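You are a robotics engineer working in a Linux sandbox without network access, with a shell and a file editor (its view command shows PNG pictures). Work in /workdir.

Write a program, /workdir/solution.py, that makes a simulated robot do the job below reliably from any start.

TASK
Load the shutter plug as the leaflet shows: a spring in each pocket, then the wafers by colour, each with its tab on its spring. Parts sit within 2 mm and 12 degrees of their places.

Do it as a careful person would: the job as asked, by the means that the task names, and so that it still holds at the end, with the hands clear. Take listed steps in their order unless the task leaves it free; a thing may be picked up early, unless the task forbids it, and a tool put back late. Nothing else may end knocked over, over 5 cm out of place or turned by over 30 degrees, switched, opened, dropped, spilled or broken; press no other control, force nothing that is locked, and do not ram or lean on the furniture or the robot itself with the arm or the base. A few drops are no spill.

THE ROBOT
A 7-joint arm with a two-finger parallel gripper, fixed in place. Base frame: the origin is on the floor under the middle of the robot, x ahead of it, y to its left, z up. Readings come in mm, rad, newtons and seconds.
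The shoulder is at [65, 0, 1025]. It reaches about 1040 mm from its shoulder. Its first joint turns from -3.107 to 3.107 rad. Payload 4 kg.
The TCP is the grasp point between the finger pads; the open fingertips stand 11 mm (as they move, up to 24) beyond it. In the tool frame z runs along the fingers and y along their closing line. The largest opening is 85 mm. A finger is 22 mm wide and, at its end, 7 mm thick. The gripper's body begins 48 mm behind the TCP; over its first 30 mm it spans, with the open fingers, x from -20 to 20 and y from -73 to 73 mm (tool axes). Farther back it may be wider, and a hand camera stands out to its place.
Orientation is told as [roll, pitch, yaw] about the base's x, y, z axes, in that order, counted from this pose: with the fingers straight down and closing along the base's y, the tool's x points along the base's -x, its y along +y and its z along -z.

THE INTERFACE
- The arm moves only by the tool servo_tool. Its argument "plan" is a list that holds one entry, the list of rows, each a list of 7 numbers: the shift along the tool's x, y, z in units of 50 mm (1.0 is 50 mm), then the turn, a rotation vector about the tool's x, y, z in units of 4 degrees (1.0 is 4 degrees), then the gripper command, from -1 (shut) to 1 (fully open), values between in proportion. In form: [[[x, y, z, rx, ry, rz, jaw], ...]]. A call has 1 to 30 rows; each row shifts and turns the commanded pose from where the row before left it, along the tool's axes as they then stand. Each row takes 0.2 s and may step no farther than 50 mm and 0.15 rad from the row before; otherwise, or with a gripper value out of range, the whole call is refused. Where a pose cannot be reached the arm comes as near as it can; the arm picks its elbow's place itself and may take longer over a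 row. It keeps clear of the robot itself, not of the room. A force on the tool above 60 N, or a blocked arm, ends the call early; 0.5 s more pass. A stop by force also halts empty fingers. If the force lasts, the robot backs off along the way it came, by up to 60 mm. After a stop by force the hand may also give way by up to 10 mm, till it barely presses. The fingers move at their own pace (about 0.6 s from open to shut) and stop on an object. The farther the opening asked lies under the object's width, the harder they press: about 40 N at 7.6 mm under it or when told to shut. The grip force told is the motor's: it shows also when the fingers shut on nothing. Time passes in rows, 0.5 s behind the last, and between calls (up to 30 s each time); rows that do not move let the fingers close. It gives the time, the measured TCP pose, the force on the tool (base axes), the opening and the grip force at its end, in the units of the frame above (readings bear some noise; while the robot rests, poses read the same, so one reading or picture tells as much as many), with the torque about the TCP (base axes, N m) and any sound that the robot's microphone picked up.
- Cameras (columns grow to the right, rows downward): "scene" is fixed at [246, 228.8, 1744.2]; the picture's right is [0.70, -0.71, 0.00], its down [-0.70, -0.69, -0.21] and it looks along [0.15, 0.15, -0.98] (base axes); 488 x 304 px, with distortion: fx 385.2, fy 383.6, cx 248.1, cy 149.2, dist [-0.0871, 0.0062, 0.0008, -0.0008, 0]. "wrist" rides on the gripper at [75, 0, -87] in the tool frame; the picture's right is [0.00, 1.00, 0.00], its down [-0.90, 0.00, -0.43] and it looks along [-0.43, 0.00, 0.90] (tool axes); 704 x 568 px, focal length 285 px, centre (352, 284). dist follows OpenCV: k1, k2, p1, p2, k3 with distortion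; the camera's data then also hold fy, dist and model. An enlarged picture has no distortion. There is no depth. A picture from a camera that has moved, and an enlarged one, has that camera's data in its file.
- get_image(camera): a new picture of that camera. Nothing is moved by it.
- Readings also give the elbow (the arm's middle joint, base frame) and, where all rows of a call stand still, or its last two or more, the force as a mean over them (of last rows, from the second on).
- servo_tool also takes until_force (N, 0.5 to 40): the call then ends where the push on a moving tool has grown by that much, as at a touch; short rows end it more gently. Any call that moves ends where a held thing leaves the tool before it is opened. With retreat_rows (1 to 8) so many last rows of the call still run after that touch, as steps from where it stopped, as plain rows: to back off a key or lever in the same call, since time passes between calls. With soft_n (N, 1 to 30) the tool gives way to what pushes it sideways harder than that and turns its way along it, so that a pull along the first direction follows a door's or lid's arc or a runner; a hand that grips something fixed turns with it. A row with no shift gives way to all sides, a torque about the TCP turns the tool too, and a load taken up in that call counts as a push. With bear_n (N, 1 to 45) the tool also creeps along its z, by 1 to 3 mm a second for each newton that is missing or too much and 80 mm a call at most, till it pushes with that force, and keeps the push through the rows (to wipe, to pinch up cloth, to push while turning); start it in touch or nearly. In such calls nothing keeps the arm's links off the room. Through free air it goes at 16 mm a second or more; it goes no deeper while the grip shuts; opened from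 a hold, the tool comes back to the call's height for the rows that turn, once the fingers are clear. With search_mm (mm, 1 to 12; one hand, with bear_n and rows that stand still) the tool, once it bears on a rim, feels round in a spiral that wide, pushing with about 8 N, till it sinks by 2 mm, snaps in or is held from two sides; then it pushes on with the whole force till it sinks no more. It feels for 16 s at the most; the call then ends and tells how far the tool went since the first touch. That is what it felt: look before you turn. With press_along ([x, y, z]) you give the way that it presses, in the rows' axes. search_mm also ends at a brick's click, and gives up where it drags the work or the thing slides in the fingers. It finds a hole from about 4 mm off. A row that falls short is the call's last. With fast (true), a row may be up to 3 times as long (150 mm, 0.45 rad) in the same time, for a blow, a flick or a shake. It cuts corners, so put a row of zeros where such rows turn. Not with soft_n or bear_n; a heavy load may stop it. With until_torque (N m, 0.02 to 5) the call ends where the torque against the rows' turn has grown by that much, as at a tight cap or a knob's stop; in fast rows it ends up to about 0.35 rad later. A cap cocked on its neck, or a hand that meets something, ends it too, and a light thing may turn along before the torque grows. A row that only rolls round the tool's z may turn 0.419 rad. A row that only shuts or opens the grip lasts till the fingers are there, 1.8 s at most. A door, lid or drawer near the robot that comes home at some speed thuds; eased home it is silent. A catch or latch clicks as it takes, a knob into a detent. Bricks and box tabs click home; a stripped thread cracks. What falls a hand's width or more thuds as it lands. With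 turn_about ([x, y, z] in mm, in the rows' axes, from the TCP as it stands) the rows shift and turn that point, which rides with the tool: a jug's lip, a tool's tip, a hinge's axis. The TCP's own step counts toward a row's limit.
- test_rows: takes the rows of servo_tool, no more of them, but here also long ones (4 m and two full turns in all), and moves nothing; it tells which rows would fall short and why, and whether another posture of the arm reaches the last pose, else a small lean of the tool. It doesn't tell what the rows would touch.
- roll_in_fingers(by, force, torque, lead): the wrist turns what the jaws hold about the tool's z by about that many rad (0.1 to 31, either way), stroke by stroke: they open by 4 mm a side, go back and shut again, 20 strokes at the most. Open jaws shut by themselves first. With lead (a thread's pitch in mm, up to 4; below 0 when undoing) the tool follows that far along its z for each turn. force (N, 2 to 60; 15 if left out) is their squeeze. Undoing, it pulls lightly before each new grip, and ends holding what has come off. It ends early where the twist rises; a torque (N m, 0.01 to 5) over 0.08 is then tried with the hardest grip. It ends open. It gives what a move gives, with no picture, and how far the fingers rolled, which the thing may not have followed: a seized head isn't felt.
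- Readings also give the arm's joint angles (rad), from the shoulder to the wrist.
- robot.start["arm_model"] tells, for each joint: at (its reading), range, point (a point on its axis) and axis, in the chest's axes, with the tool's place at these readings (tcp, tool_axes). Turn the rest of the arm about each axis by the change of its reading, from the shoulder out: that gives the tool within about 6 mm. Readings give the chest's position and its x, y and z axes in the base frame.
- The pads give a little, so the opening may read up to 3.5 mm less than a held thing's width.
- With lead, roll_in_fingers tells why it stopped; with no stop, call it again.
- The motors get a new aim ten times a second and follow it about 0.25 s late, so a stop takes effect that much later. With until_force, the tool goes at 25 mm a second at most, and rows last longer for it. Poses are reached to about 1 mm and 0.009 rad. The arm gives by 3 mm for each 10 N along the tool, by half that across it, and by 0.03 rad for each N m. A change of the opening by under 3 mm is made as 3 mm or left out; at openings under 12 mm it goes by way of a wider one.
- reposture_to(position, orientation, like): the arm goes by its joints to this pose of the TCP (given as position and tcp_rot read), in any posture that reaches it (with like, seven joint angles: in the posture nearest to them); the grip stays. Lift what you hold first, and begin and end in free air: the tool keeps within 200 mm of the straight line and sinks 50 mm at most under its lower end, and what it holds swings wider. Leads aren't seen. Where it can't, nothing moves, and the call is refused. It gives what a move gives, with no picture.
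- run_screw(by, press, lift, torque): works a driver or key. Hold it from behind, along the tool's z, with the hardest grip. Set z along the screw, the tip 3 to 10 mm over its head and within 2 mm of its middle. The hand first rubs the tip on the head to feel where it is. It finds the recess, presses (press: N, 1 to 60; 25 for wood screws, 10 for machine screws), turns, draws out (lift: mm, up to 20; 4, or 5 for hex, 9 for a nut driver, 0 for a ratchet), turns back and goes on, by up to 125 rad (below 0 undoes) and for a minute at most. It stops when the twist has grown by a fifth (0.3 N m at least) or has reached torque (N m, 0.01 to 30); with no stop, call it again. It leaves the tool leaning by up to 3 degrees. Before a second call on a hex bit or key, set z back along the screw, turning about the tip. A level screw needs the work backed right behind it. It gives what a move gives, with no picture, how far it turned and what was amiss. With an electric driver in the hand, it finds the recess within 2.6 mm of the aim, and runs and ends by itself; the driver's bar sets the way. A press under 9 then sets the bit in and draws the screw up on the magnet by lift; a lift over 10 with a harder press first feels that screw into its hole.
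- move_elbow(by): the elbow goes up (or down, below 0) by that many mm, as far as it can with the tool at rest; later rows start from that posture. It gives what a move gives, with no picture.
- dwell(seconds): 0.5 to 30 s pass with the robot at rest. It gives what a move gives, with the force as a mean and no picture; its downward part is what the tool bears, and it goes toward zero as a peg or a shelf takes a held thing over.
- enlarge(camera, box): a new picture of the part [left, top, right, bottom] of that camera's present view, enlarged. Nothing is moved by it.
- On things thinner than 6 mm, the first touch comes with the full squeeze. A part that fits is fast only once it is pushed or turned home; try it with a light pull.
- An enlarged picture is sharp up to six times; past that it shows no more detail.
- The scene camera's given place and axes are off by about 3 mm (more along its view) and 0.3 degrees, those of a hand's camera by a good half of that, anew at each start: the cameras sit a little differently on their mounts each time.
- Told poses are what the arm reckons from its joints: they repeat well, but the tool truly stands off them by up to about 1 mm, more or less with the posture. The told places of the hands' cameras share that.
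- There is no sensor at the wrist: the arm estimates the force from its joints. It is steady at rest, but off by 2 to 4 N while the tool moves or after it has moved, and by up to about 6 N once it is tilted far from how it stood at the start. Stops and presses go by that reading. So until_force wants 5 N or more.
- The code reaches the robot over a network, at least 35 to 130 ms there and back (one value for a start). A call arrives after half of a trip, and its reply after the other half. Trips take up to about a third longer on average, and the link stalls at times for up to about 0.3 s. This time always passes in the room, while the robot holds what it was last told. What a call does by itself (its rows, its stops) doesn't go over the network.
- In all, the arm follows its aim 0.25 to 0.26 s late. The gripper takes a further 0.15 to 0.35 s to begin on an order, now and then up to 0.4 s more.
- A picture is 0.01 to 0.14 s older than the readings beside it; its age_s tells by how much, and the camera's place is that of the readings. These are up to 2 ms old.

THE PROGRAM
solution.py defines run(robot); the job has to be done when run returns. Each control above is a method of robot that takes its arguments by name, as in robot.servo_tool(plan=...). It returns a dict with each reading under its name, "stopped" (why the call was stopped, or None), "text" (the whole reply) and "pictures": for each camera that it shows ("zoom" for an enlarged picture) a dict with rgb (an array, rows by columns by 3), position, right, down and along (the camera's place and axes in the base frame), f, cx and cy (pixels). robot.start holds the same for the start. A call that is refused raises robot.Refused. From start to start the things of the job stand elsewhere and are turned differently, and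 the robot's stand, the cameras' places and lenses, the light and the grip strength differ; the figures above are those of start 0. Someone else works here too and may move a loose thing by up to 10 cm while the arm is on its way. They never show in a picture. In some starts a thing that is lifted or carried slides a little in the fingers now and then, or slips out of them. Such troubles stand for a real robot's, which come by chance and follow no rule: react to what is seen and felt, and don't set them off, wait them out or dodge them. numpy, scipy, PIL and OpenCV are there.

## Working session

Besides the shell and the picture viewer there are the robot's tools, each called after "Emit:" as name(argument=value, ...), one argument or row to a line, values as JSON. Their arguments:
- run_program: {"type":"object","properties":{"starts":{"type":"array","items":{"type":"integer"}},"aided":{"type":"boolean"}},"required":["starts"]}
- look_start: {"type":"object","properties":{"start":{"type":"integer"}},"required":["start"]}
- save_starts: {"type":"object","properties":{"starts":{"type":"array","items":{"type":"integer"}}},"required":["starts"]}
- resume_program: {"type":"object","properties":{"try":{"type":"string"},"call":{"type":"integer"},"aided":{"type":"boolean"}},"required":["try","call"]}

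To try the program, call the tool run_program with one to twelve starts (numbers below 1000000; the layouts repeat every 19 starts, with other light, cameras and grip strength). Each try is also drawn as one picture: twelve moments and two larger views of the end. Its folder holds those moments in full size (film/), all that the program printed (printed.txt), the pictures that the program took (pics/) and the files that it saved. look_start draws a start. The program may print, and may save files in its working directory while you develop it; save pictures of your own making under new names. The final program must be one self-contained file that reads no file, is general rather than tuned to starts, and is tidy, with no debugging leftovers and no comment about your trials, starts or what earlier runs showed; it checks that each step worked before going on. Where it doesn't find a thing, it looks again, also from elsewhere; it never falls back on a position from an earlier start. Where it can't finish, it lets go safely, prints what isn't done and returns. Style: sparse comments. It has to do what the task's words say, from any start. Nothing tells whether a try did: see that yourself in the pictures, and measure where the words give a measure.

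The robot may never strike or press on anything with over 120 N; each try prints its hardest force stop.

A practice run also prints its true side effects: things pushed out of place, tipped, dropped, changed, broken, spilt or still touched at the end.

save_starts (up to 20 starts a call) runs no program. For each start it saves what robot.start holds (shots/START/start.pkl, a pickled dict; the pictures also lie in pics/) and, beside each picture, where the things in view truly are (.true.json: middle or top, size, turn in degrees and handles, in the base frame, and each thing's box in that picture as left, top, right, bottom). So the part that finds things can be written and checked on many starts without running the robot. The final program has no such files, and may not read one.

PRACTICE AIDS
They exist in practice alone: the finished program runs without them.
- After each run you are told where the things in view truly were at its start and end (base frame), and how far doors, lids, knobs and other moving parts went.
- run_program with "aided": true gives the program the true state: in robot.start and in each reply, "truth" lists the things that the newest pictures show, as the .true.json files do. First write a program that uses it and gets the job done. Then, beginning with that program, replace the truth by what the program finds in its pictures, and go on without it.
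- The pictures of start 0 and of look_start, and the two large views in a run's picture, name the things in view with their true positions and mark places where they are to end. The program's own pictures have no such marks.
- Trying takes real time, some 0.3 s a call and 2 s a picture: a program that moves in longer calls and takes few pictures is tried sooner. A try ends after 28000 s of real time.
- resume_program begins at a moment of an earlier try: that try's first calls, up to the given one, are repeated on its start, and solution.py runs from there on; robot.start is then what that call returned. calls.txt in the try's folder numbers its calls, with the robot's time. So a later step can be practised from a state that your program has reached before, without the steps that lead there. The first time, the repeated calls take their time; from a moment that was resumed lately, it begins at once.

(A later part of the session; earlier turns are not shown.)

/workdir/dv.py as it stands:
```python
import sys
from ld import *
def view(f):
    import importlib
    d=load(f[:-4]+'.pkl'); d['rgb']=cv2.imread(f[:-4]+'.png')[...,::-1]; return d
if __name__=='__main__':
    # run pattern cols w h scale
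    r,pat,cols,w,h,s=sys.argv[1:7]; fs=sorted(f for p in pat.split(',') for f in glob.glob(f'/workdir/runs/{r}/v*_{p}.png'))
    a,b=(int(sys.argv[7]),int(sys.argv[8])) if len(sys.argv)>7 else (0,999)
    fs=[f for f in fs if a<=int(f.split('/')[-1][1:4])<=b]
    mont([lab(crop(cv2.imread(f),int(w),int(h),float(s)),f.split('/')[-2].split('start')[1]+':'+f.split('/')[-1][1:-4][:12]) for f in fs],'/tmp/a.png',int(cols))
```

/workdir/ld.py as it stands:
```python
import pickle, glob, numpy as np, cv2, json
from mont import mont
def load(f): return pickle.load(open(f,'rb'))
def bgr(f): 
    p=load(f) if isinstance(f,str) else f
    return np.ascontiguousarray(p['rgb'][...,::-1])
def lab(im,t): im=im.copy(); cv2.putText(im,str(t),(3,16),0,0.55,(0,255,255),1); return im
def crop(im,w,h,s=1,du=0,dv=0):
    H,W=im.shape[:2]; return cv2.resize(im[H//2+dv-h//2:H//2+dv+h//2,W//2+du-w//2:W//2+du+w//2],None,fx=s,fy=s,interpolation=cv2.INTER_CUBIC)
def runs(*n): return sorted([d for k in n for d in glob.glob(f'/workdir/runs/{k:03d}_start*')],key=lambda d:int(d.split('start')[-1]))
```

```bash
cd /workdir && cat src/a_head.py src/c_arm.py
```

```text
"""Loads the shutter plug: six springs into the pockets, then six wafers by colour."""
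from itertools import product

import cv2
import numpy as np
from scipy.ndimage import distance_transform_edt, gaussian_filter1d, map_coordinates
from scipy.optimize import least_squares
from scipy.spatial import cKDTree
from scipy.spatial.transform import Rotation as Rot

FLIP = np.diag([-1.0, 1.0, -1.0])
UP = np.array([0.0, 0.0, 1.0])
CAM_AT = np.array([75.1, 0.0, -87.9])
CAM_AXES = np.array([[0, 1, 0], [-0.9025, 0, -0.4307], [-0.4307, 0, 0.9025]]).T
TIP = 24.0


def rz(deg):
    return Rot.from_euler('z', deg, degrees=True).as_matrix()


def down(yaw, lean=0.0):
    return rz(yaw) @ FLIP @ Rot.from_euler('y', lean, degrees=True).as_matrix()


def wrap(deg):
    return (deg + 180) % 360 - 180


def unit(v):
    return v / np.linalg.norm(v, axis=-1, keepdims=True)


def blur(img, sigma):
    return cv2.GaussianBlur(img, (0, 0), sigma)


class View:
    """A picture with its camera's place."""

    def __init__(self, pic, at, axes):
        self.rgb = pic['rgb'].astype(np.float32)
        self.grey = self.rgb.mean(2)
        self.f = np.array([pic['f'], pic.get('fy', pic['f'])])
        self.c = np.array([pic['cx'], pic['cy']]) - 0.5
        self.at, self.axes = np.asarray(at, float), axes

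    def px(self, points):
        q = (np.asarray(points) - self.at) @ self.axes
        return self.c + self.f * q[..., :2] / np.maximum(q[..., 2:], 1e-3)

    def ray(self, uv):
        return self.axes @ np.append((np.asarray(uv) - self.c) / self.f, 1.0)

    def lift(self, point, z):
        """The point at height z on the line of sight through the given one."""
        return self.at + (point - self.at) * (z - self.at[2]) / (point[2] - self.at[2])

    def sample(self, points, img=None):
        uv = self.px(points).astype(np.float32)
        return cv2.remap(self.rgb if img is None else img, uv[..., 0], uv[..., 1], cv2.INTER_LINEAR,
                         borderMode=cv2.BORDER_REPLICATE)

    def inside(self, points, margin=0):
        uv = self.px(points)
        return ((uv >= margin) & (uv < np.array(self.grey.shape[::-1]) - 1 - margin)).all(-1)


def edge_offsets(img, uv, normal, span):
    """Where brightness rises most steeply along each normal, and how steeply."""
    t = np.arange(-span, span + 0.01, 0.5)
    line = uv[:, None] + normal[:, None] * t[None, :, None]
    side = normal[:, None, ::-1] * [-1, 1]
    profile = np.mean([map_coordinates(img, (line + k * side).T[::-1], order=1, mode='nearest').T
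                       for k in (-2, -1, 0, 1, 2)], axis=0)
    rise = gaussian_filter1d(profile, 2, axis=1, order=1, mode='nearest') * 2
    k, i = np.clip(rise.argmax(1), 1, len(t) - 2), np.arange(len(uv))
    a, b, c = rise[i, k - 1], rise[i, k], rise[i, k + 1]
    return t[k] + 0.5 * np.clip(0.5 * (a - c) / np.minimum(a - 2 * b + c, -1e-9), -1, 1), b


def fit_edges(view, model, x, reach, stiff=0.0, light=None):
    """Fits model(x) -> (edge points, steps toward their bright side); x[:3] is a shift.

    Returns x and the share of the points that lie on an edge.
    """
    img = np.log((view.grey if light is None else light) + 12)

    def shown(x):
        points, steps = model(x)
        uv = view.px(points)
        return uv, unit(view.px(points + 0.02 * steps) - uv)

    x = np.array(x, float)
    if reach:
        gy, gx = (np.clip(g, -0.04, 0.04) for g in np.gradient(blur(img, 2.5)))
        uv, normal = shown(x)
        shifts = np.mgrid[-reach:reach + 1:3, -reach:reach + 1:3].reshape(2, -1).T
        u, v = np.clip(uv.round().astype(int) + shifts[:, None], 0, np.array(img.shape[::-1]) - 1).T
        best = shifts[(gx[v, u].T @ normal[:, 0] + gy[v, u].T @ normal[:, 1]).argmax()]
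        depth = (model(x)[0].mean(0) - view.at) @ view.axes[:, 2]
        x[:3] += view.axes[:, :2] @ (best / view.f) * depth
    start = x.copy()
    for span in (9, 5, 3):
        uv, normal = shown(x)
        off, rise = edge_offsets(img, uv, normal, span)
        seen = (rise > 0.015) & view.inside(model(x)[0], 3)
        if seen.sum() < 12:
            return x, 0.0
        goal = uv + normal * off[:, None]
        misfit = lambda x: ((view.px(model(x)[0]) - goal) * normal).sum(1)[seen]
        x = least_squares(lambda x: np.append(misfit(x), stiff * (x - start)), x, loss='cauchy', f_scale=0.7).x
    return x, float((abs(misfit(x)) < 1.2).sum() / len(seen))


def find_mount(pic):
    """The hand camera's true place in the tool frame, from the side faces of the shut fingers."""
    rows = []
    for s in (-1, 1):
        rows += [(s * 5.7, z, -s, 0) for z in np.arange(-11, 6, 0.5)]
        rows += [(s * 5.7, z, s, 0) for z in np.arange(14, 20, 0.5)]
        rows += [(s * y, -13.35, 0, 1) for y in np.arange(1.6, 5.3, 0.2)]
        rows += [(s * y, 20.7, 0, 1) for y in np.arange(0.02, 0.5, 0.025)]
    rows = np.array(rows)
    points, steps = np.insert(rows[:, :2], 0, 11, axis=1), np.insert(rows[:, 2:], 0, 0, axis=1)
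    model = lambda x: (points * [1, 1 + x[3] / 5.7, 1] + x[:3], steps)
    view = View(pic, CAM_AT, CAM_AXES)
    x, share = max((fit_edges(view, model, [-d / 2, 0, d, 0], 90) for d in range(-6, 7, 3)), key=lambda fit: fit[1])
    return CAM_AT - x[:3], share


PITCH, PLUG_R, POCKET_Y, AXIS_HEIGHT, SPRING_TOP = 6.5, 11.0, 7.8, 36.0, 10.2


def side_of(slot):
    return 1 if slot % 2 == 0 else -1


def slot_edges(slots, pockets):
    """Rims of these slots and pockets in the plug's frame: x from the blue end, y to the first pocket."""
    rows = []
    for slot in slots:
        x, s = (slot - 2.5) * PITCH, side_of(slot)
        for y in np.arange(-5.5, 5.3, 0.5):
            rows.append((x - s * 1.3, s * y, -s, 0))
            if abs(y) > 3.9:
                rows.append((x + s * 1.3, s * y, s, 0))
        rows += [(x + d, -s * 6.05, 0, -s) for d in (-0.7, -0.35, 0, 0.35, 0.7)]
    for slot in pockets:
        x, s = (slot - 2.5) * PITCH, side_of(slot)
        for a in np.radians(np.arange(-130, 131, 10)):
            rows.append((x + 2.3 * np.sin(a), s * (POCKET_Y + 2.3 * np.cos(a)), np.sin(a), s * np.cos(a)))
    x, y, nx, ny = np.array(rows).T
    z = np.sqrt(PLUG_R ** 2 - y ** 2)
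    return np.stack([x, y, z], 1), np.stack([nx, ny, -ny * y / z], 1)


def fit_plug(view, centre, yaw, reach, slots=range(6), pockets=range(6), level=False):
    """(centre, yaw, share of its rims that fit) of the plug; if level, its height and yaw are kept as given."""
    points, steps = slot_edges(slots, pockets)
    facing = (unit(points * [0, 1, 1]) * unit((view.at - centre) @ rz(yaw))).sum(1) > 0.3
    points, steps, start = points[facing], steps[facing], np.append(centre, yaw)
    pose = lambda x: np.append(x[:2], start[2:]) if level else x
    model = lambda x: (points @ rz(x[3]).T + x[:3], steps @ rz(x[3]).T)
    x, share = fit_edges(view, lambda x: model(pose(x)), start, reach)
    return pose(x)[:3], pose(x)[3], share


SHOULDER, HAND, REACH = np.array([65.0, 0, 1025]), 309.5, 722.0
NEAREST, READY = 275.0, [380, 300, 1040]


def azimuth(point):
    return bearing(point - [60, 0, 0])


def bearing(direction):
    return np.degrees(np.arctan2(direction[1], direction[0]))


def stretch(p, R):
    """How far the wrist is from the shoulder, with the tool at this pose."""
    return np.linalg.norm(p - HAND * R[:, 2] - SHOULDER)


def within_reach(p, R, reach=REACH):
    """The place p, drawn in toward the robot as far as the arm needs."""
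    wrist = p - HAND * R[:, 2] - SHOULDER
    excess = np.hypot(*wrist[:2]) - np.sqrt(reach ** 2 - wrist[2] ** 2)
    return p - max(excess, 0) * unit(wrist * [1, 1, 0])


def jaw_for(gap):
    return gap / 42.5 - 1


class Missed(Exception):
    """A step did not work; it may be tried again."""


class Arm:
    """Moves the tool, keeps track of the commanded pose and takes pictures."""

    def __init__(self, robot):
        self.robot, self.mount, self.jaw = robot, CAM_AT, 1.0
        self.read(robot.start, sync=True)
        self.wide = robot.get_image(camera='wrist')['pictures']['wrist']

    def read(self, reply, sync=False):
        self.reply, self.gap = reply, reply['finger_gap']
        self.p = np.array(reply['position'], float)
        self.R = Rot.from_euler('xyz', reply['tcp_rot']).as_matrix() @ FLIP
        if sync or reply['stopped']:
            self.aim_p, self.aim_R = self.p.copy(), self.R.copy()

    def at(self, offset):
        return self.p + self.R @ np.asarray(offset, float)

    def yaw(self):
        return np.degrees(np.arctan2(-self.aim_R[0, 1], self.aim_R[1, 1]))

    def row(self, shift=(0, 0, 0), turn=(0, 0, 0)):
        shift, turn = np.round(shift, 1), np.round(turn, 1)
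        self.aim_p = self.aim_p + self.aim_R @ shift
        self.aim_R = self.aim_R @ Rot.from_rotvec(turn, degrees=True).as_matrix()
        return [float(v) for v in (*(shift / 50), *(turn / 4), self.jaw)]

    def send(self, rows, hold=2):
        rows = rows + [self.row()] * hold
        for k in range(0, len(rows), 30):
            self.read(self.robot.servo_tool(plan=[rows[k:k + 30]]))
            if self.reply['stopped']:
                raise Missed(self.reply['stopped'])

    def path(self, p, yaw=None, lean=0.0):
        p0, R0 = self.aim_p, self.aim_R
        turn, tilt = 0.0, np.zeros(3)
        if yaw is not None:
            # Turn the way round that keeps the last joint in its range.
            wrist = np.degrees(self.reply['joint angles'][6]) - 180 + azimuth(p0)
            now = wrist + wrap(self.yaw() - wrist)
            turn = azimuth(p) - 180 + wrap(yaw - azimuth(p) + 180) - now
            tilt = Rot.from_matrix(R0.T @ down(now, lean)).as_rotvec(degrees=True)
        count = int(np.ceil(max(1, np.linalg.norm(p - p0) / 45, np.hypot(turn, np.linalg.norm(tilt)) / 8)))
        rows = []
        for f in np.arange(1, count + 1) / count:
            R = rz(turn * f) @ R0 @ Rot.from_rotvec(tilt * f, degrees=True).as_matrix()
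            rows.append(self.row(self.aim_R.T @ (p0 + (p - p0) * f - self.aim_p),
                                 Rot.from_matrix(self.aim_R.T @ R).as_rotvec(degrees=True)))
        return rows

    def go(self, p, yaw=None, lean=0.0, over=None):
        """Moves through free air: straight, or up, across at no less than the height over, and down."""
        p, rows = np.asarray(p, float), []
        if over is not None:
            top = max(over, min(p[2], over + 170))
            if top - self.aim_p[2] > 2:
                rows += self.path(within_reach(np.append(self.aim_p[:2], top), self.aim_R)) + [self.row()]
            if top - p[2] > 2:
                above = within_reach(np.append(p[:2], top), down(yaw, lean))
                self.send(rows + self.path(above, yaw, lean))
                rows = []
                if self.astray():
                    self.send([], 5)
                if self.astray():
                    log('astray above', self.p, self.aim_p, self.reply['joint angles'], self.reply['contact_force'])  #D
                    self.read(self.reply, sync=True)
                    self.go(above, yaw, lean)
                yaw = None
        for attempt in range(3):
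            self.send(rows + self.path(p, yaw, lean), 2)
            rows = []
            if self.astray():
                self.send([], 5)
            pressing = np.linalg.norm(self.reply['contact_force']) > 10
            if self.astray(): log('astray', self.p, self.aim_p, self.reply['joint angles'], self.reply['contact_force'])  #D
            if self.astray(4 if pressing else 12):
                if pressing:
                    self.send(self.path(self.p))
                self.read(self.reply, sync=True)
                if pressing or attempt or yaw is None:
                    raise Missed('the arm did not get there')
                continue
            off = self.R.T @ (self.p - self.aim_p)
            twist = Rot.from_matrix(self.aim_R.T @ self.R).as_rotvec()
            self.aim_p = self.aim_p + self.R @ (off - off.clip(-0.5, 0.5))
            self.aim_R = self.aim_R @ Rot.from_rotvec(twist - twist.clip(-0.0045, 0.0045)).as_matrix()
            if np.linalg.norm(self.p - p) < 1.6:
                break
        if np.linalg.norm(self.p - p) > 4:
            raise Missed('the arm did not get there')

    def astray(self, slack=4):
        twist = Rot.from_matrix(self.aim_R.T @ self.R).magnitude()
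        return np.linalg.norm(self.p - self.aim_p) > slack or twist > 0.03

    def shift(self, x, y, z, step=3, hold=2):
        """A slow move by whole millimetres along the tool's axes; gives how far it fell short."""
        before, way = self.p, np.array([x, y, z], float)
        count = int(np.ceil(abs(way).max() / step))
        marks = np.round(way * np.arange(count + 1)[:, None] / count)
        self.send([self.row(d) for d in np.diff(marks, axis=0)], hold)
        return way - self.R.T @ (self.p - before)

    def align(self, offset, goal):
        """Brings a point of the tool to the goal, level with it to a tenth of a millimetre.

        The motors take whole millimetres, so the rest is made by a short rise with the tool tilted.
        """
        before = self.p
        self.send([self.row((0.5, 0.5, 0.5))], 3)
        rows = [self.row(np.where(self.R.T @ (self.p - before) > 0.5, 0.2, -0.2))]
        for _ in range(3):
            miss = self.R.T @ (goal - self.at(offset))
            if not rows and abs(miss[:2]).max() < 0.25 and abs(miss[2]) < 0.75:
                break
            whole = np.round(miss)
            tilt = np.round(2 * np.degrees((miss - whole)[:2] / 10)) / 2
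            turn = np.array([tilt[1], -tilt[0], 0])
            rows += [self.row((0, 0, -4)), self.row(turn=turn), self.row((0, 0, -10)), self.row(turn=-turn),
                     self.row(whole * [1, 1, 0]), self.row((0, 0, 10)), self.row((0, 0, 4 + whole[2]))]
            self.send(rows, 3)
            rows = []
        self.aim_p = self.p.copy()

    def lower(self, *steps):
        """Goes on along the fingers step by step; False as soon as something holds the tool up."""
        short = 0.0
        for step in steps:
            short += self.shift(0, 0, step)[2]
            log('lower', step, round(short, 1), self.p, self.reply['contact_force'])  #D
            if short > 1.3:
                return False
        return True

    def touch(self, step, most, needed=True):
        """Goes on by equal steps, most mm at most, till something holds the tool up; it stays in light touch."""
        short, length = 0.0, np.linalg.norm(step)
        for _ in range(int(most / length)):
            short += self.shift(*step) @ step / length
            log('touch', round(short, 1), self.p, self.reply['contact_force'])  #D
            if short > 1.2:
                return self.send([self.row(-np.round(np.multiply(step, (short - 1.2) / length)))])
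        if needed:
            raise Missed('nothing was touched')

    def touch_floor(self, step, offset, floor, slack=3):
        """Brings a point of the tool down on a floor of about known height; a touch that comes early is tried again."""
        self.touch(step, 12)
        if self.at(offset)[2] > floor + 1.2:
            self.touch(step, 12)
        if self.at(offset)[2] > floor + slack:
            raise Missed('something is in the way of the fingers')

    def stroke(self, way):
        """Draws what the tool bears on that far along the tool's x, lifts off and comes back."""
        self.shift(way, 0, 0, 1)
        self.shift(0, 0, -7, 4)
        self.shift(-way, 0, 0)

    def rise(self, z):
        """Goes up toward this height, as far as the arm can."""
        self.send(self.path(within_reach(np.append(self.aim_p[:2], max(self.p[2], z)), self.aim_R, REACH + 10)), 4)
        self.read(self.reply, sync=self.astray())

    def unwind(self):
        """Brings the elbow back up if it has swung to the side."""
        if abs(self.reply['joint angles'][2]) > 0.7:
            self.rise(READY[2])
            if self.p[2] < READY[2] - 150:
                raise Missed('the arm does not rise')
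            try:
                self.read(self.robot.reposture_to(position=READY, orientation=[0, 0, -1.57],
                                                  like=[0.75, 0.3, 0, 1.5, 0, 1.35, 0.8]), sync=True)
            except self.robot.Refused:
                pass

    def grip(self, gap):
        self.jaw = jaw_for(gap)
        self.send([], 6)

    def pinch(self, width):
        """Shuts the fingers in steps, from about this width on, till they squeeze lightly; False if they never do."""
        for gap in np.arange(max(width - 3.5, 7), 6.5, -3.5):
            self.grip(gap)
            if self.gap > gap + 1.2:
                return self.gap < width + 2
        return False

    def look(self, point=None, width=118):
        """A picture from the hand camera; with a point, enlarged round it."""
        if point is None:
            pic = self.robot.get_image(camera='wrist')['pictures']['wrist']
        else:
            pic = self.zoom(self.R.T @ (point - self.p), width)
        return View(pic, self.at(self.mount), self.R @ CAM_AXES)

    def zoom(self, offset, width):
        size = np.array(self.wide['rgb'].shape[1::-1])
        box = np.round(width * size / size[0])
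        corner = np.clip(np.round(View(self.wide, self.mount, CAM_AXES).px(offset) - box / 2), 0, size - box)
        reply = self.robot.enlarge(camera='wrist', box=[int(v) for v in (*corner, *(corner + box))])
        return reply['pictures']['zoom']
```

```bash
cd /workdir && cat src/b_see.py
```

```text
class Map:
    """A picture laid flat on the level plane through centre; its axes are turned by yaw."""

    def __init__(self, view, centre, yaw, half, res):
        self.centre, self.axes, self.res = np.array(centre, float), rz(yaw)[:, :2], res
        self.mid = np.round(np.broadcast_to(half, 2) / res)
        cols, rows = np.meshgrid(np.arange(2 * self.mid[0] + 1), np.arange(2 * self.mid[1] + 1))
        self.points = self.place(np.stack([cols, rows], -1))
        shrink = res * view.f[0] / np.linalg.norm(self.centre - view.at)
        self.rgb = view.sample(self.points, blur(view.rgb, 0.4 * shrink) if shrink > 1.3 else None)
        self.grey = self.rgb.mean(2)
        self.seen = view.inside(self.points)

    def place(self, cell):
        return self.centre + (np.asarray(cell) - self.mid) * self.res @ self.axes.T

    def away(self, point):
        return np.linalg.norm((self.points - point)[..., :2], axis=-1)

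    def disc(self, width):
        return cv2.getStructuringElement(cv2.MORPH_ELLIPSE, (int(width / self.res) | 1,) * 2)

    def wider_than(self, mask, width):
        return cv2.morphologyEx(mask.astype(np.uint8), cv2.MORPH_OPEN, self.disc(width)) > 0

    def closed(self, mask, width):
        return cv2.morphologyEx(mask.astype(np.uint8), cv2.MORPH_CLOSE, self.disc(width)) > 0

    def broad(self, mask, width):
        """The parts of a mask that are wider than this, with their fringes."""
        return cv2.dilate(self.wider_than(mask, width).astype(np.uint8), self.disc(width / 2)) > 0


def warmth(rgb):
    return np.log((rgb[..., 0] + 4) / (rgb[..., 2] + 4))


def peaks(score, least, apart, most=40):
    """Local maxima as (score, [column, row]), the best first."""
    score, found = score.copy(), []
    while len(found) < most:
        _, top, _, cell = cv2.minMaxLoc(score)
        if top < least:
            break
        found.append((top, np.array(cell, float)))
        cv2.circle(score, cell, int(apart), -1e9, -1)
    return found


def turned(shape, deg, half, res):
    """A square template of shape(x, y), turned by deg."""
    t = np.arange(-round(half / res), round(half / res) + 1) * res
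    x, y = np.meshgrid(t, t)
    c, s = np.cos(np.radians(deg)), np.sin(np.radians(deg))
    return shape(c * x + s * y, c * y - s * x).astype(np.float32)


def best_turn(img, shape, angles, half, res, allowed=None):
    """(score, cell, angle) where the turned template answers most strongly."""
    best = (-np.inf, None, None)
    for deg in angles:
        score = cv2.filter2D(img, -1, turned(shape, deg, half, res), borderType=cv2.BORDER_REPLICATE)
        _, top, _, cell = cv2.minMaxLoc(score, None if allowed is None else allowed.astype(np.uint8))
        if top > best[0]:
            best = (top, np.array(cell, float), deg)
    return best


def contrast(inner, outer):
    """A template that gives the mean over inner less the mean over the rest of outer."""
    rest = outer & ~inner
    return inner / inner.sum() - rest / rest.sum()


def cradle_spots(pic, bench):
    """Places within reach where the fixed camera shows a small thing of the cradle's green, the clearest first."""
    view = View(pic, pic['position'], np.transpose([pic['right'], pic['down'], pic['along']]))
    flat = Map(view, [0, 0, bench + 15], 0, 950, 5)
    green = np.uint8(128 + 100 * np.log((flat.rgb[..., 1] + 4) / (flat.rgb[..., 0] + 4)).clip(-1, 1))
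    score = (blur(np.float32(green), 3) - cv2.medianBlur(green, 31)) * flat.seen
    return [flat.place(cell) for _, cell in peaks(score * (abs(flat.away(flat.centre) - 640) < 240), 14, 30, 2)]


def is_blue(flat):
    return (warmth(flat.rgb) < -0.7) & (flat.rgb[..., 2] > 40) & flat.seen


def blue_spots(view, bench, near):
    """Places that may be the plug's blue end, the nearest to near first."""
    flat = Map(view, np.append(view.at[:2], bench + 45), 0, 450, 1.5)
    count, _, stats, cells = cv2.connectedComponentsWithStats(is_blue(flat).astype(np.uint8))
    spots = [flat.place(cells[k]) for k in range(1, count) if 40 < stats[k, cv2.CC_STAT_AREA] * flat.res ** 2 < 600]
    return sorted(spots, key=lambda spot: np.linalg.norm((spot - near)[:2]))


def slid_by(view, plug, yaw):
    """How far the plug has slid along its axis, told by the rim of its blue end; None if that is not seen."""
    flat = Map(view, plug + PLUG_R * UP, yaw, (65, 2), 0.1)
    blue = (np.flatnonzero(is_blue(flat).mean(0) > 0.5) - flat.mid[0]) * flat.res
    return blue[blue < np.median(blue) + 6].max() + 22.7 if len(blue) > 10 else None


def slot_pattern(x, y):
    holes = np.zeros(x.shape, bool)
    for slot in range(6):
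        dx = x - (slot - 2.5) * PITCH
        holes |= (abs(dx) < 1.3) & (abs(y) < 6) | (np.hypot(dx, y - side_of(slot) * POCKET_Y) < 2.3)
    return contrast(holes, (abs(x) < 21) & (abs(y) < 10.5))


def plug_grey(view, plug, yaw):
    return np.median(Map(view, plug + 9 * UP, yaw, (20, 9), 0.3).rgb.reshape(-1, 3), axis=0)


def rough_plug(view, ring):
    """Centre and yaw of the slot pattern beside the blue end."""
    flat = Map(view, ring, 0, 60, 0.4)
    _, cell, yaw = best_turn(-np.log(flat.grey + 12), slot_pattern, range(0, 180, 3), 24, flat.res,
                             abs(flat.away(ring) - 26) < 10)
    centre = flat.place(cell)
    if (centre - ring) @ rz(yaw)[:, 0] < 0:
        yaw -= 180
    return centre - 9 * UP, yaw


class Wood:
    """Tells the bench top from the things on it by its colour."""

    def __init__(self, rgb, neutral):
        self.neutral, warm = neutral, warmth(rgb)
        wood = warm > np.percentile(warm, 70) - 0.2
        self.warm, self.grey = np.median(warm[wood]), np.median(rgb.mean(-1)[wood])

    def level(self, flat):
        """The bench's brightness in this picture."""
        wood = (abs(warmth(flat.rgb) - self.warm) < 0.15) & (flat.grey > 0.5 * self.grey) & flat.seen
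        return np.median(flat.grey[wood]) if wood.mean() > 0.03 else self.grey

    def other(self, flat):
        rgb = blur(flat.rgb, 0.8)
        return ((warmth(rgb) < self.warm - 0.27) | (rgb.mean(2) < 0.4 * self.level(flat))) & flat.seen

    def dark(self, flat):
        return self.other(flat) & (flat.grey < 0.85 * self.level(flat))

    def metal(self, flat):
        """From 0 to 1, how much each cell looks like copper, brass or lit steel."""
        rgb, level = blur(flat.rgb, 0.7), self.level(flat)
        grey, warm = rgb.mean(2), warmth(rgb) - self.warm
        around = np.maximum(cv2.medianBlur(grey.astype(np.uint8), int(32 / flat.res) | 1), level)
        green = np.log((rgb[..., 1] + 4) / (rgb[..., 0] + 4) * self.neutral[0] / self.neutral[1])
        lit = np.maximum((grey / level - 0.8) / 0.2, np.where(flat.broad(warm < -0.2, 9), 0.35, 1))
        steel = np.minimum.reduce([(-warm - 0.1) / 0.2, lit, (0.1 - green) / 0.04])
        steel *= ~flat.broad((warm < -0.2) & (lit > 0.35), 9)
        bright = np.minimum((grey / around - 1.13) / 0.14, (0.2 - green) / 0.04)
        return np.maximum.reduce([(warm - 0.2) / 0.15, steel, bright]).clip(0, 1).astype(np.float32) * flat.seen

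    def paper(self, flat):
        paper = (warmth(flat.rgb) < self.warm - 0.2) & (flat.grey > 1.15 * self.level(flat)) & flat.seen
        return flat.wider_than(paper, 13)


def wire(flat, wood):
    """How much each cell stands out as fine bright wire."""
    return cv2.morphologyEx(blur(flat.rgb[..., 2], 0.6), cv2.MORPH_TOPHAT, flat.disc(1.7)) / wood.grey


def glints(flat, wood):
    return blur(wire(flat, wood), 1.3 / flat.res) / 0.04


def patches(flat, wood):
    metal = wood.metal(flat) > 0.7
    return blur(np.float32(metal & ~flat.broad(metal, 7.5)), 3.5 / flat.res) / 0.12


def spots_in(view, bench, wood, sign, apart, margin):
    """Places on the bench, about margin or more from the leaflet, where the sign of a part reaches 1."""
    middle = view.lift(view.at + view.ray(np.array(view.grey.shape[::-1]) / 2), bench + 8)
    flat = Map(view, middle, 0, 0.68 * (view.at[2] - bench) * 704 / view.f[0], 0.33)
    score, paper = sign(flat, wood) * view.inside(flat.points, 8), wood.paper(flat)
    spots = [flat.place(cell) for _, cell in peaks(score, 1, apart / flat.res)]
    return [spot for spot in spots if paper[(flat.away(spot) < margin) & flat.seen].mean() < 0.08]


def ring_at(view, near, reach):
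    """Centre of the coil seen end-on at the height of near, and how clearly it shows."""
    flat = Map(view, near, 0, reach + 4, 0.08)
    img = np.log(blur(flat.rgb[..., 2], 0.8) + 12)
    shape = lambda x, y: contrast(abs(np.hypot(x, y) - 1.8) < 0.27, abs(np.hypot(x, y) - 1.8) < 0.85)
    _, cell, _ = best_turn(img, shape, [0], 2.8, flat.res, flat.away(near) < reach)
    a = np.radians(np.arange(0, 360, 10))
    band = lambda *radii: np.mean([map_coordinates(img, cell[::-1, None] + r / flat.res * np.array(
        [np.sin(a), np.cos(a)]), order=1) for r in radii], axis=0)
    rise = band(1.65, 1.8, 1.95) - (band(0.9, 1.1) + band(2.4, 2.6)) / 2
    return flat.place(cell), np.percentile(rise, 25)


def coil_at(view, near, reach, wood, ignore=()):
    """Centre and yaw of a spring that lies on its side, and how clearly it shows."""
    flat = Map(view, near, 0, reach + 9, 0.15)
    fine = wire(flat, wood).clip(0, 0.2)
    for point in ignore:
        fine[flat.away(view.lift(point, near[2])) < 2.8] = 0
    shape = lambda x, y: contrast((abs(x) < 5.5) & (abs(y) < 2.1), (abs(x) < 7.5) & (abs(y) < 4.1))
    score, cell, yaw = best_turn(fine, shape, range(0, 180, 3), 8.6, flat.res, flat.away(near) < reach)
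    return flat.place(cell), yaw, score


def spring_at(view, floor, reach, wood):
    """(middle of its top, None) of a standing spring, (middle, yaw) of a lying one, or None."""
    top, clear = ring_at(view, floor + SPRING_TOP * UP, reach)
    middle, yaw, score = coil_at(view, floor + 2 * UP, reach, wood)
    log('ring', top, round(clear, 2), 'coil', middle, yaw, round(score, 3))  #D
    if clear > 0.3:
        return top, None
    return (middle, yaw) if score > 0.06 else None


def height_of(view, point, other_view, other_point):
    """The height at which two lines of sight pass each other."""
    rays = np.array([point - view.at, other_view.at - other_point]).T
    return (view.at + rays[:, 0] * np.linalg.lstsq(rays, other_view.at - view.at, rcond=None)[0][0])[2]


def pocket_shine(view, top):
    """How bright a ring in a pocket's mouth is beside the plug round it."""
    flat = Map(view, top, 0, 8, 0.1)
    img = np.log(flat.grey + 12)
    a = np.radians(np.arange(0, 360, 10))
    cells = np.mgrid[-8:9, -8:9].reshape(2, -1, 1) + flat.mid[0] + 1.8 / flat.res * np.array([[np.sin(a)], [np.cos(a)]])
    return np.percentile(map_coordinates(img, cells, order=1), 25, axis=1).max() - np.median(img)


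def pocket_states(view, plug, yaw, slots):
    """By slot, how its pocket is: 'empty', 'filled', or 'perched' for a spring that has not sunk in."""
    tops = [plug + rz(yaw) @ [(slot - 2.5) * PITCH, side_of(slot) * POCKET_Y, 7.5] for slot in slots]
    rings = [ring_at(view, top, 3) for top in tops]
    offsets = np.reshape([ring - top for (ring, _), top in zip(rings, tops)], (-1, 3))
    seen = np.array([clear > 0.17 for _, clear in rings])
    shift = np.median(offsets[seen], axis=0) if seen.sum() > 2 else np.zeros(3)
    log('pockets', np.array([pocket_shine(view, top + shift) for top in tops]), np.array([r[1] for r in rings]), np.linalg.norm(offsets - shift, axis=1))  #D
    return {slot: 'empty' if pocket_shine(view, top + shift) < -0.32 else 'filled' if np.linalg.norm(off - shift) < 1.3
            else 'perched' for slot, top, off in zip(slots, tops, offsets)}


def room_map(flat, things):
    """Gives the distance of points from the nearest thing in a map; below 0 inside one."""
    room = flat.res * (distance_transform_edt(~things) - distance_transform_edt(things))
    if not things.any():
        room[:] = 99
    cell = lambda points: ((points - flat.centre) @ flat.axes / flat.res + flat.mid)[..., ::-1].T
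    return lambda points: map_coordinates(room, cell(np.atleast_2d(points)), order=1, mode='nearest')


def leaflet_area(flat, wood):
    """The part of a map that the standing leaflet covers, or may cover beyond the picture's far edge."""
    paper = wood.paper(flat).astype(np.uint8)
    area = np.zeros_like(paper)
    paper[flat.points[..., :2] @ unit(flat.centre[:2]) < np.linalg.norm(flat.centre[:2])] = 0
    if paper.any():
        cv2.fillConvexPoly(area, cv2.convexHull(cv2.findNonZero(paper)), 1)
    area[np.flatnonzero(flat.seen.any(1))[-1] - 6:] = 1
    return area > 0


def front_edge(flat):
    """The y, in the map's axes, at which the bench ends toward the robot."""
    rows = np.percentile(flat.grey[:int(flat.mid[1])], 70, axis=1)
    return (gaussian_filter1d(rows, 1.5, order=1).argmax() - flat.mid[1]) * flat.res


RACK_HEIGHT, RACK_PITCH, WAFER_TOP = 19.0, 28.0, 34.0


def rack_shape(x, y):
    ends = contrast((abs(abs(x) - 76) < 10) & (abs(y) < 18), (abs(abs(x) - 81) < 15) & (abs(y) < 28))
    return (ends + contrast((abs(x) < 86) & (abs(y) < 18), (abs(x) < 96) & (abs(y) < 28))) / 2


def find_rack(view, near, wood):
    """Centre of the top and yaw of the long dark wafer rack, or None."""
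    flat = Map(view, near, 0, 330, 2.0)
    dark = flat.closed(wood.dark(flat), 18).astype(np.float32)
    on_bench = blur((flat.seen & ~wood.other(flat)).astype(np.float32), 60 / flat.res) > 0.4
    _, cell, yaw = best_turn(dark, rack_shape, range(0, 180, 4), 101, flat.res, on_bench)
    score, cell, yaw = best_turn(dark, rack_shape, np.arange(yaw - 3, yaw + 3.1), 101, flat.res,
                                 flat.away(flat.place(cell)) < 15)
    log('rack score', score)  #D
    return (flat.place(cell), yaw) if score > 0.62 else None


def metal_of(rgb, neutral):
    """Names a wafer's colour, given a grey thing's colour in the same light."""
    r, g, b = np.log((np.asarray(rgb) + 3) / (np.asarray(neutral) + 3))
    if r - b < 0.35:
        return 'steel'
    return 'copper' if r - g > 0.45 * (r - b) else 'brass'


def wafer_from_above(view, near, yaw):
    """The wafer in the rack near a place: (top's middle, yaw, side of its tab or 0 if it is askew, metal) or None."""
    flat = Map(view, near, yaw, 20, 0.2)
    neutral = np.median(flat.rgb[flat.away(near) < 10], axis=0)
    bright = np.log((flat.rgb + 8) / (neutral + 8)).max(2).clip(0, 0.4)
    shape = lambda x, y: contrast((abs(x) < 1) & (abs(y) < 7), (abs(x) < 2.2) & (abs(y) < 8.3))
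    score, cell, turn = best_turn(bright, shape, range(-12, 13, 2), 9, flat.res,
                                  (blur(bright, 4 / flat.res) < 0.15) & (flat.away(near) < 10))
    if score < 0.15:
        return None
    rows = [(s, y, -s, 0) for s in (-1, 1) for y in np.arange(-6.5, 6.6, 0.5)]
    rows = np.array(rows + [(x, s * 7.0, 0, -s) for s in (-1, 1) for x in np.arange(-0.6, 0.61, 0.15)])
    points, steps = np.insert(rows[:, :2], 2, -1.5, axis=1), np.insert(rows[:, 2:], 2, 0, axis=1)
    x, share = fit_edges(view, lambda x: (points @ rz(x[3]).T + x[:3], steps @ rz(x[3]).T),
                         [*flat.place(cell), yaw + turn], 0, np.array([0, 0, 30, 0]), view.rgb.max(2))
    if share < 0.3:
        return None
    centre, yaw = x[:3], x[3]
    # The tab shifts the outline toward one edge of the rack.
    probes = np.array([[(u, s * 17.6, RACK_HEIGHT - WAFER_TOP) for u in range(-8, 9)] for s in (1, -1)])
    probes = probes @ rz(yaw).T + centre
    beyond = abs(np.median(warmth(view.sample(probes)), axis=1) - warmth(neutral)) > 0.25
    tab = np.sign((np.where(beyond, 1, -1) * view.inside(probes).all(1)) @ [1, -1])
    ends = view.sample(np.array([[(0, y, -1.5) for y in (-9.5, -8.5, 8.5, 9.5)]]) @ rz(yaw).T + centre)
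    tab *= np.log((ends + 8) / (neutral + 8)).max() < 0.35
    top = Map(view, centre, yaw, (0.6, 6.6), 0.1).rgb.reshape(-1, 3)
    top = np.median(top[np.argsort(top.max(1))[:len(top) // 2]], axis=0)
    return centre - tab * 1.3 * rz(yaw)[:, 1], yaw, tab, metal_of(top, neutral)


def wafer_from_side(view, top, R, on_wood):
    """Fits a standing wafer seen edge-on, R's x pointing to the camera; gives its top's middle and the share.

    It stands out from the rack by its brightness and from the bench by its hue.
    """
    rows = [(x, s, 0.3, 0, -s) for s in (-1, 1) for x in np.arange(-5, 5.1, 0.5)]
    rows = np.array(rows + [(s * 5.7, y, 1.2, -s, 0) for s in (-1, 1) for y in np.arange(-0.6, 0.61, 0.06)])
    points, steps = rows[:, :3] @ R.T, rows[:, 3:] @ R[:, :2].T
    hue = abs(warmth(blur(view.rgb, 1)) - np.median(warmth(Map(view, top, 0, 8, 0.2).rgb)))
    light = 200 * np.exp(hue.clip(0, 0.5)) if on_wood else view.rgb.max(2)
    found, share = fit_edges(view, lambda x: (points + view.lift(x, top[2]), steps), top, 45, 0.01, light)
    return view.lift(found, top[2]), share


def slot_states(view, plug, yaw, neutral):
    """For each slot: None if it is empty, else its wafer's metal and whether the tab lies on the spring."""
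    def patch(slot, y, z, half):
        centre = plug + rz(yaw) @ [(slot - 2.5) * PITCH, side_of(slot) * y, z]
        return Map(view, centre, yaw, half, 0.1).rgb.reshape(-1, 3) / neutral.max()

    states = []
    for slot in range(6):
        top = np.median(np.vstack([patch(slot, y, 12.4, (0.5, 0.8)) for y in (-4.4, 4.4)]), axis=0)
        tab = np.percentile(patch(slot, POCKET_Y, 7.5, 0.9).max(1), 65)
        log('slot', slot, top.max(), tab)  #D
        states.append((metal_of(top * neutral.max(), neutral), tab > 0.8) if top.max() > 0.6 else None)
    return states


def wafer_ends(view, plug, yaw):
    """By slot, how far across the plug its wafer's outline reaches in a slanting view: the higher, the farther."""
    ends = []
    for slot in range(6):
        flat = Map(view, plug + rz(yaw) @ [(slot - 2.5) * PITCH, 8, 11.8], yaw, (3.8, 4), 0.1)
        img = np.log(blur(flat.rgb, 2) + 12)
        ridge = np.minimum(*(abs(img[:, 26:-26] - flank).max(2) for flank in (img[:, :-52], img[:, 52:])))
        shows = cv2.erode(ridge, np.ones((1, 9)), borderValue=0).max(1, keepdims=True) > 0.13
        ends.append(flat.res * np.append(flat.closed(shows, 1.2), False).argmin() + 0.3 * side_of(slot))
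    return np.array(ends)


def wafer_surface():
    """(points, normals scaled by area) of a wafer: x toward the tab, y toward the top, z across its faces."""
    rim = np.array([(2.6, -11), (5.7, -9.8), (5.7, 4.6), (8.5, 4.6), (8.5, 5.4), (5.7, 7.2), (5.7, 9.8), (2.6, 11),
                    (-2.6, 11), (-5.7, 9.8), (-5.7, -9.8), (-2.6, -11)], np.float32)
    window = np.array([(2.55, -5.2), (-2.55, -5.2), (-2.55, 8), (2.55, 8)], np.float32)
    rows = [(x, y, z, 0, 0, 2.4 * z) for x in (-4.9, -3.35, -1.3, 1.3, 3.35, 4.9) for y in np.linspace(-10, 10, 14)
            for z in (-1, 1) if abs(x) > 2 or not -5.2 < y < 8]
    rows += [(x, y, z, 0, 0, 3 * z) for x, y in ((6.4, 5.2), (6.4, 6.2), (7.6, 5.2)) for z in (-1, 1)]
    for loop in (rim, window):
        for a, b in zip(loop, np.roll(loop, -1, axis=0)):
            count = int(np.ceil(np.linalg.norm(b - a) / 2))
            area = 2 * (b - a)[::-1] * [1, -1] / count
            rows += [(*(a + (b - a) * (k + 0.5) / count), 0, *area, 0) for k in range(count)]
    rows = np.array(rows, np.float32)
    return rows[:, :3], rows[:, 3:]


WAFER, WAFER_NORMALS = wafer_surface()


class Outlines:
    """The outlines of small metal things in several views of a place."""

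    def __init__(self, views, near, bench, wood):
        self.views, self.near, self.bench = views, near, bench
        self.flats = [Map(view, near, 0, 60, 0.25) for view in views]
        self.masks = [wood.metal(flat) for flat in self.flats]
        self.whole = [mask.copy() for mask in self.masks]
        self.raised = self.flats[0].wider_than(wood.other(self.flats[0]), 12)[self.flats[0].away(near) < 25].any()

    def space(self, half, height):
        grid = np.moveaxis(np.mgrid[-half:half + 1, -half:half + 1, 1:height + 1], 0, -1)
        return grid.reshape(-1, height, 3) + [*self.near[:2], self.bench]

    def seeds(self, half):
        """The points of space that show as metal in all views."""
        grid = self.space(half, 56)
        return grid[self.read(grid, self.masks).min(0) > 0.6]

    def others(self, body):
        """The points of space that show as metal in all views, and beside this wafer in most of them."""
        grid = self.space(36, int(WAFER_TOP))
        return grid[(self.read(grid, self.whole).min(0) > 0.6) & (self.read(grid, self.covers(body)).sum(0) < 1.5)]

    def covers(self, body):
        """What a wafer hides in each view."""
        covers = [np.zeros_like(mask) for mask in self.masks]
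        for view, flat, cover in zip(self.views, self.flats, covers):
            cells = [(view.lift(point, self.near[2]) - self.near)[:2] / flat.res + flat.mid for point in body]
            cv2.fillConvexPoly(cover, cv2.convexHull(np.int32(cells)), 1)
        return [cv2.dilate(cover, flat.disc(3)) for cover, flat in zip(covers, self.flats)]

    def read(self, points, images):
        """What each view's image shows at these points."""
        values = []
        for view, flat, img in zip(self.views, self.flats, images):
            at = (view.at - self.near).astype(np.float32)
            rays = (points - view.at).astype(np.float32)
            u, v = ((at[k] - rays[..., k] * at[2] / rays[..., 2]) / flat.res + int(flat.mid[k]) for k in (0, 1))
            values.append(cv2.remap(img, u, v, cv2.INTER_LINEAR))
        return np.array(values)

    def show(self, middles, turns, images):
        """For wafers in these poses, by view and surface point: its area, how far it faces up, what is seen there."""
        areas = [((unit(view.at - middles)[:, None] @ turns)[:, 0] @ WAFER_NORMALS.T).clip(0) for view in self.views]
        lit = (1.5 * turns[:, 2] @ unit(WAFER_NORMALS).T).clip(0, 1)
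        return np.array(areas), lit, self.read(WAFER @ turns.transpose(0, 2, 1) + middles[:, None], images)

    def fit(self, seeds, count=1500):
        """(middle, axes, share of its lit outline that is metal) of the wafer that fits best through the seeds."""
        rng, turns = np.random.default_rng(0), Rot.random(count, random_state=0)
        middles = rng.choice(seeds, count) - turns.apply(rng.choice(WAFER, count))
        flips = Rot.from_rotvec(np.vstack([np.zeros((9, 3)), np.pi * np.eye(3)]))
        for step in np.geomspace(2.5, 0.06, 16):
            masks, scores = [blur(mask, 0.7 + 1.5 * step) for mask in self.masks], np.full(count, -np.inf)
            for _ in range(int(np.clip(6000 / count, 5, 25))):
                size = step * rng.uniform(0, 1.5, (count, 1))
                moved = middles + size * rng.normal(size=(count, 3))
                spun = Rot.from_rotvec(0.15 * size * rng.normal(size=(count, 3))) * turns
                spun = spun * flips[rng.integers(12, size=count)]
                rest = self.bench - (spun.as_matrix()[:, 2] @ WAFER.T).min(1)
                moved[:, 2] = moved[:, 2].clip(rest - 0.5, rest + (50 if self.raised else 1.2))
                areas, lit, metal = self.show(moved, spun.as_matrix(), masks)
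                score = (areas * (0.6 + 0.4 * lit) * (metal - 0.15 - 0.35 * lit)).sum((0, 2))
                better = score > scores
                middles[better], turns[better], scores[better] = moved[better], spun[better], score[better]
            count = max(count * 2 // 3, 20)
            keep = np.argsort(-scores)[:count]
            middles, turns = middles[keep], turns[keep]
        areas, lit, metal = self.show(middles[:1], turns[:1].as_matrix(), self.masks)
        return middles[0], turns[0].as_matrix(), (areas * lit * metal).sum() / (areas * lit).sum()

    def erase(self, body):
        for mask, cover in zip(self.masks, self.covers(body)):
            mask[cover > 0] = 0.3

    def colour(self, middle, turn):
        areas, lit, rgb = self.show(middle[None], turn[None], [flat.rgb for flat in self.flats])
        rgb = rgb[areas * lit > 0.4]
        return np.median(rgb[(rgb.max(1) <= max(240, rgb.max(1).min()))], axis=0)
```

```bash
cd /workdir && tail -60 runs/086_start6001/log.txt; cat mont.py; cat off.py
```

```text
slot 3 1.3259616 1.18271
slot 4 1.7994913 1.4679025
slot 5 0.19603708 0.41940075
tabs [('copper', True), ('brass', True), ('steel', True), ('steel', True), ('copper', True), None]
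pockets [0.] [0.13] [0.51]
      [v178_wafer t=1668.0]
wafer 1 (array([631.36, 397.73, 773.69]), -42.78302791885638, 1, 'brass')
      [v179_pre t=1674.8]
side False False [631.36 397.73 773.69] [0.53 0.17 0.  ] 0.8809523809523809
lower 7 0.7 [633.5 400.2 795.4] [0.4, -0.7, 1.0]
lower 6 0.4 [633.6 400.1 789.1] [-0.2, -0.8, 1.8]
held [ 3.79  0.   37.41] 2.0
      [v180_wheld t=1696.7]
follow [0.05 0.02 0.  ] 0.7727272727272727
slot 5 0 0 [15.61  0.4  16.98]
lower 3.0 0.2 [467.8 411.1 827.3] [-0.1, -0.4, 3.5]
lower 3.0 -0.2 [467.9 411.4 823.9] [0.1, -1.0, 3.5]
lower 3.0 1.7 [468.7 412.  822.8] [-0.2, -1.2, 5.7]
blocked at [15.69  1.67  9.68]
      [v181_wblock t=1711.3]
slot 5 0.6 0 [15.43 -0.16 17.08]
lower 3.0 0.6 [467.2 411.1 827.8] [-1.4, -0.9, 3.4]
lower 3.0 0.7 [467.3 410.9 824.9] [-1.6, -1.6, 2.5]
lower 3.0 0.1 [467.5 410.1 821.3] [-0.6, -0.5, 3.4]
lower 3.0 0.9 [467.5 410.5 819.1] [0.0, 0.0, 4.4]
lower 3.0 2.7 [467.9 410.8 817.9] [-0.4, 0.1, 6.3]
blocked at [16.08  0.41  4.8 ]
      [v182_wblock t=1732.2]
slot 5 0.6 0 [16.16 -0.06 16.99]
lower 3.0 -0.1 [468. 411. 827.] [-1.5, 0.5, 1.4]
lower 3.0 0.0 [468.1 411.2 824.1] [-0.6, -0.1, 1.9]
lower 3.0 -0.1 [468.1 411.2 821. ] [-0.2, 0.7, 1.7]
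lower 3.0 0.0 [467.9 411.3 818.1] [-0.7, -0.2, 1.8]
lower 3.0 0.1 [468.1 411.2 815.2] [0.1, -0.2, 1.7]
release [15.95  0.16  2.09] 2.496050085949946
      [v183_wrel t=1748.4]
      [v184_wcheck t=1752.3]
lower 3 -0.2 [468.1 411.2 828. ] [-0.6, 0.0, 3.2]
lower 3 0.1 [468.2 411.2 825.3] [-0.3, 0.2, 3.0]
lower 3 0.0 [468.1 411.3 822.2] [-0.6, 0.2, 3.6]
lower 3 0.0 [468.1 411.3 819.2] [0.6, 1.0, 3.1]
lower 3 -0.1 [467.9 411.1 816.1] [-1.0, 1.1, 3.6]
lower 3 -0.1 [468.  411.  813.1] [-1.0, 0.0, 3.3]
pressed 0.3960500859499234
      [v185_slots t=1764.8]
slid -0.6000000000000014 [-0.51  0.72  0.  ] 0.8024691358024691
slot 0 1.4255686 1.4704528
slot 1 1.4506924 1.1102498
slot 2 1.2330726 1.251201
slot 3 1.3074783 1.1559808
slot 4 1.7562722 1.4545827
slot 5 1.519245 1.1543928
tabs [('copper', True), ('brass', True), ('steel', True), ('steel', True), ('copper', True), ('brass', True)]
pockets [] [] []
      [v186_level t=1768.6]
ends [3.3 3.2 3.1 3.  3.  3.4] 0.25
      [v187_end t=1770.4]
Done: six springs and six wafers are in.
      [v188_missed t=1772.1]
real time 889.5870680809021
import sys, cv2, numpy as np
def mont(files, out, cols, scale=1.0, rot=False, label=True):
    ims=[cv2.imread(f) if isinstance(f,str) else f for f in files]
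    if rot: ims=[np.ascontiguousarray(i[::-1,::-1]) for i in ims]
    ims=[cv2.resize(i,None,fx=scale,fy=scale,interpolation=cv2.INTER_AREA) for i in ims]
    h=max(i.shape[0] for i in ims); w=max(i.shape[1] for i in ims)
    W=np.zeros((h*((len(ims)+cols-1)//cols),w*cols,3),np.uint8)
    for k,i in enumerate(ims):
        if label and isinstance(files[k],str): cv2.putText(i,files[k].split('/')[-1][:-4],(3,14),0,0.5,(0,255,255),1)
        W[k//cols*h:k//cols*h+i.shape[0],k%cols*w:k%cols*w+i.shape[1]]=i
    cv2.imwrite(out,W)
if __name__=='__main__':
    mont(sys.argv[4:],sys.argv[1],int(sys.argv[2]),float(sys.argv[3]))
import glob, re, os, sys, numpy as np
def log(*a): pass
def tag(*a): pass
exec(''.join(open(f'/workdir/src/{n}.py').read() for n in ('a_head','b_see','c_arm','d_job')))
from ld import *
import dv
np.set_printoptions(suppress=True,precision=2,linewidth=200,legacy='1.25')
def V(f):
    d=dv.view(f); v=View(d,d['at'],d['axes']); v.d=d; return v
def mid(v,z): return v.lift(v.at+v.ray([352,284]),z)
def nums(l): return [float(x) for x in re.findall(r'-?\d+\.?\d*(?:e-?\d+)?',l)]
def job_of(d):
    L=open(d+'/log.txt').read().split('\n')
    j=Job.__new__(Job); j.chance=np.random.default_rng(0); j.misses=0; j.spots=[]; j.awkward=[]; j.rack=None; j.open=list(range(6))
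    k=[i for i,l in enumerate(L) if l.startswith('plug ') and nums(l)[-1]>.6][0]
    n=nums(L[k]); name=re.search(r'v\d+_\w+',L[k-1]).group()
    j.neutral=plug_grey(V(f'{d}/{name}.png'),np.array(n[:3]),n[3])
    f=[nums(l) for l in L if l.startswith('fit')][:2]; f=np.mean(f,0); j.plug,j.yaw=f[:3],f[3]; j.bench=j.plug[2]-36
    v=V(sorted(glob.glob(d+'/*_over.png'))[0]); flat=Map(v,j.place(0,0,-36),j.yaw,(420,260),1.5)
    j.wood=Wood(flat.rgb[flat.away(j.place(0,-60,0))<130],j.neutral); j.leaflet_room=room_map(flat,leaflet_area(flat,j.wood)); j.front=front_edge(flat)
    j.log=L; j.cradle=j.plug.copy(); j.seated=set()
    return j
def triples(d):
    fs=sorted(glob.glob(d+'/*_three.png'))
    return [fs[k:k+3] for k in range(0,len(fs)-2,3)]
```

```bash
cd /workdir && d=runs/086_start6001 && python3 mont.py /tmp/m.png 3 0.8 $d/v177_slots.png $d/v180_wheld.png $d/v181_wblock.png $d/v182_wblock.png $d/v183_wrel.png $d/v184_wcheck.png $d/v185_slots.png $d/v186_level.png $d/v187_end.png; grep -n "pockets" $d/log.txt
```

```text
13:pockets [-0.56 -0.79 -0.67 -0.86 -0.62 -0.84] [-0.01  0.01  0.04  0.06  0.07  0.02] [2.96 2.95 3.   0.91 0.96 2.91]
36:pockets [ 0.37 -0.79 -0.67 -0.85 -0.65 -0.83] [0.8  0.01 0.03 0.06 0.07 0.01] [0.36 2.95 0.93 0.96 0.91 2.91]
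53:pockets [ 0.39 -0.8   0.2  -0.78 -0.63 -0.81] [0.69 0.05 0.61 0.02 0.09 0.01] [0.47 2.94 0.36 0.91 0.96 2.96]
75:pockets [ 0.38 -0.74  0.24 -0.82  0.07 -0.85] [0.7  0.03 0.69 0.04 0.51 0.01] [0.16 3.23 0.   0.97 0.11 3.3 ]
92:pockets [ 0.38  0.24  0.18 -0.78  0.11 -0.84] [0.7  0.72 0.69 0.07 0.36 0.  ] [0.2  0.6  0.06 0.95 0.17 3.24]
112:pockets [ 0.37  0.31  0.22  0.24  0.14 -0.82] [0.78 0.6  0.6  0.65 0.52 0.01] [0.18 0.58 0.16 0.58 0.24 3.07]
141:pockets [ 0.37  0.27  0.19  0.2   0.12 -0.83] [0.69 0.59 0.75 0.95 0.33 0.01] [0.25 0.64 0.16 0.49 0.16 3.15]
195:pockets [0.36 0.29 0.19 0.19 0.08 0.27] [0.73 0.75 0.57 0.6  0.54 0.32] [0.24 0.64 0.16 0.4  0.08 0.43]
209:pockets [0.36 0.29 0.2  0.17 0.1  0.  ] [0.7  0.61 0.51 0.62 0.21 0.01] [0.25 0.66 0.24 0.49 0.24 0.48]
255:pockets [0.28 0.2  0.25 0.16 0.07] [0.8  0.51 0.68 0.48 0.18] [0.56 0.4  0.33 0.34 0.24]
284:pockets [0.31 0.22 0.2  0.15 0.03] [0.78 0.54 0.62 0.23 0.15] [0.64 0.24 0.4  0.18 0.33]
439:pockets [0.26 0.21 0.17 0.15 0.01] [ 0.59  0.62  0.69  0.45 -0.04] [0.69 0.2  0.44 0.23 0.44]
469:pockets [ 0.31  0.28  0.2   0.1  -0.01] [0.71 0.46 0.59 0.24 0.03] [0.68 0.32 0.4  0.22 0.4 ]
541:pockets [0.33 0.2  0.23 0.12 0.03] [0.72 0.63 0.6  0.21 0.18] [0.56 0.32 0.33 0.29 0.24]
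663:pockets [0.31 0.19 0.11 0.06] [0.52 0.66 0.23 0.16] [0.16 0.48 0.16 0.41]
709:pockets [0.24 0.19 0.03] [0.6  0.47 0.14] [0.54 0.54 0.54]
745:pockets [0.11 0.02] [0.44 0.06] [0.54 0.54]
782:pockets [0.] [0.13] [0.51]
831:pockets [] [] []
```

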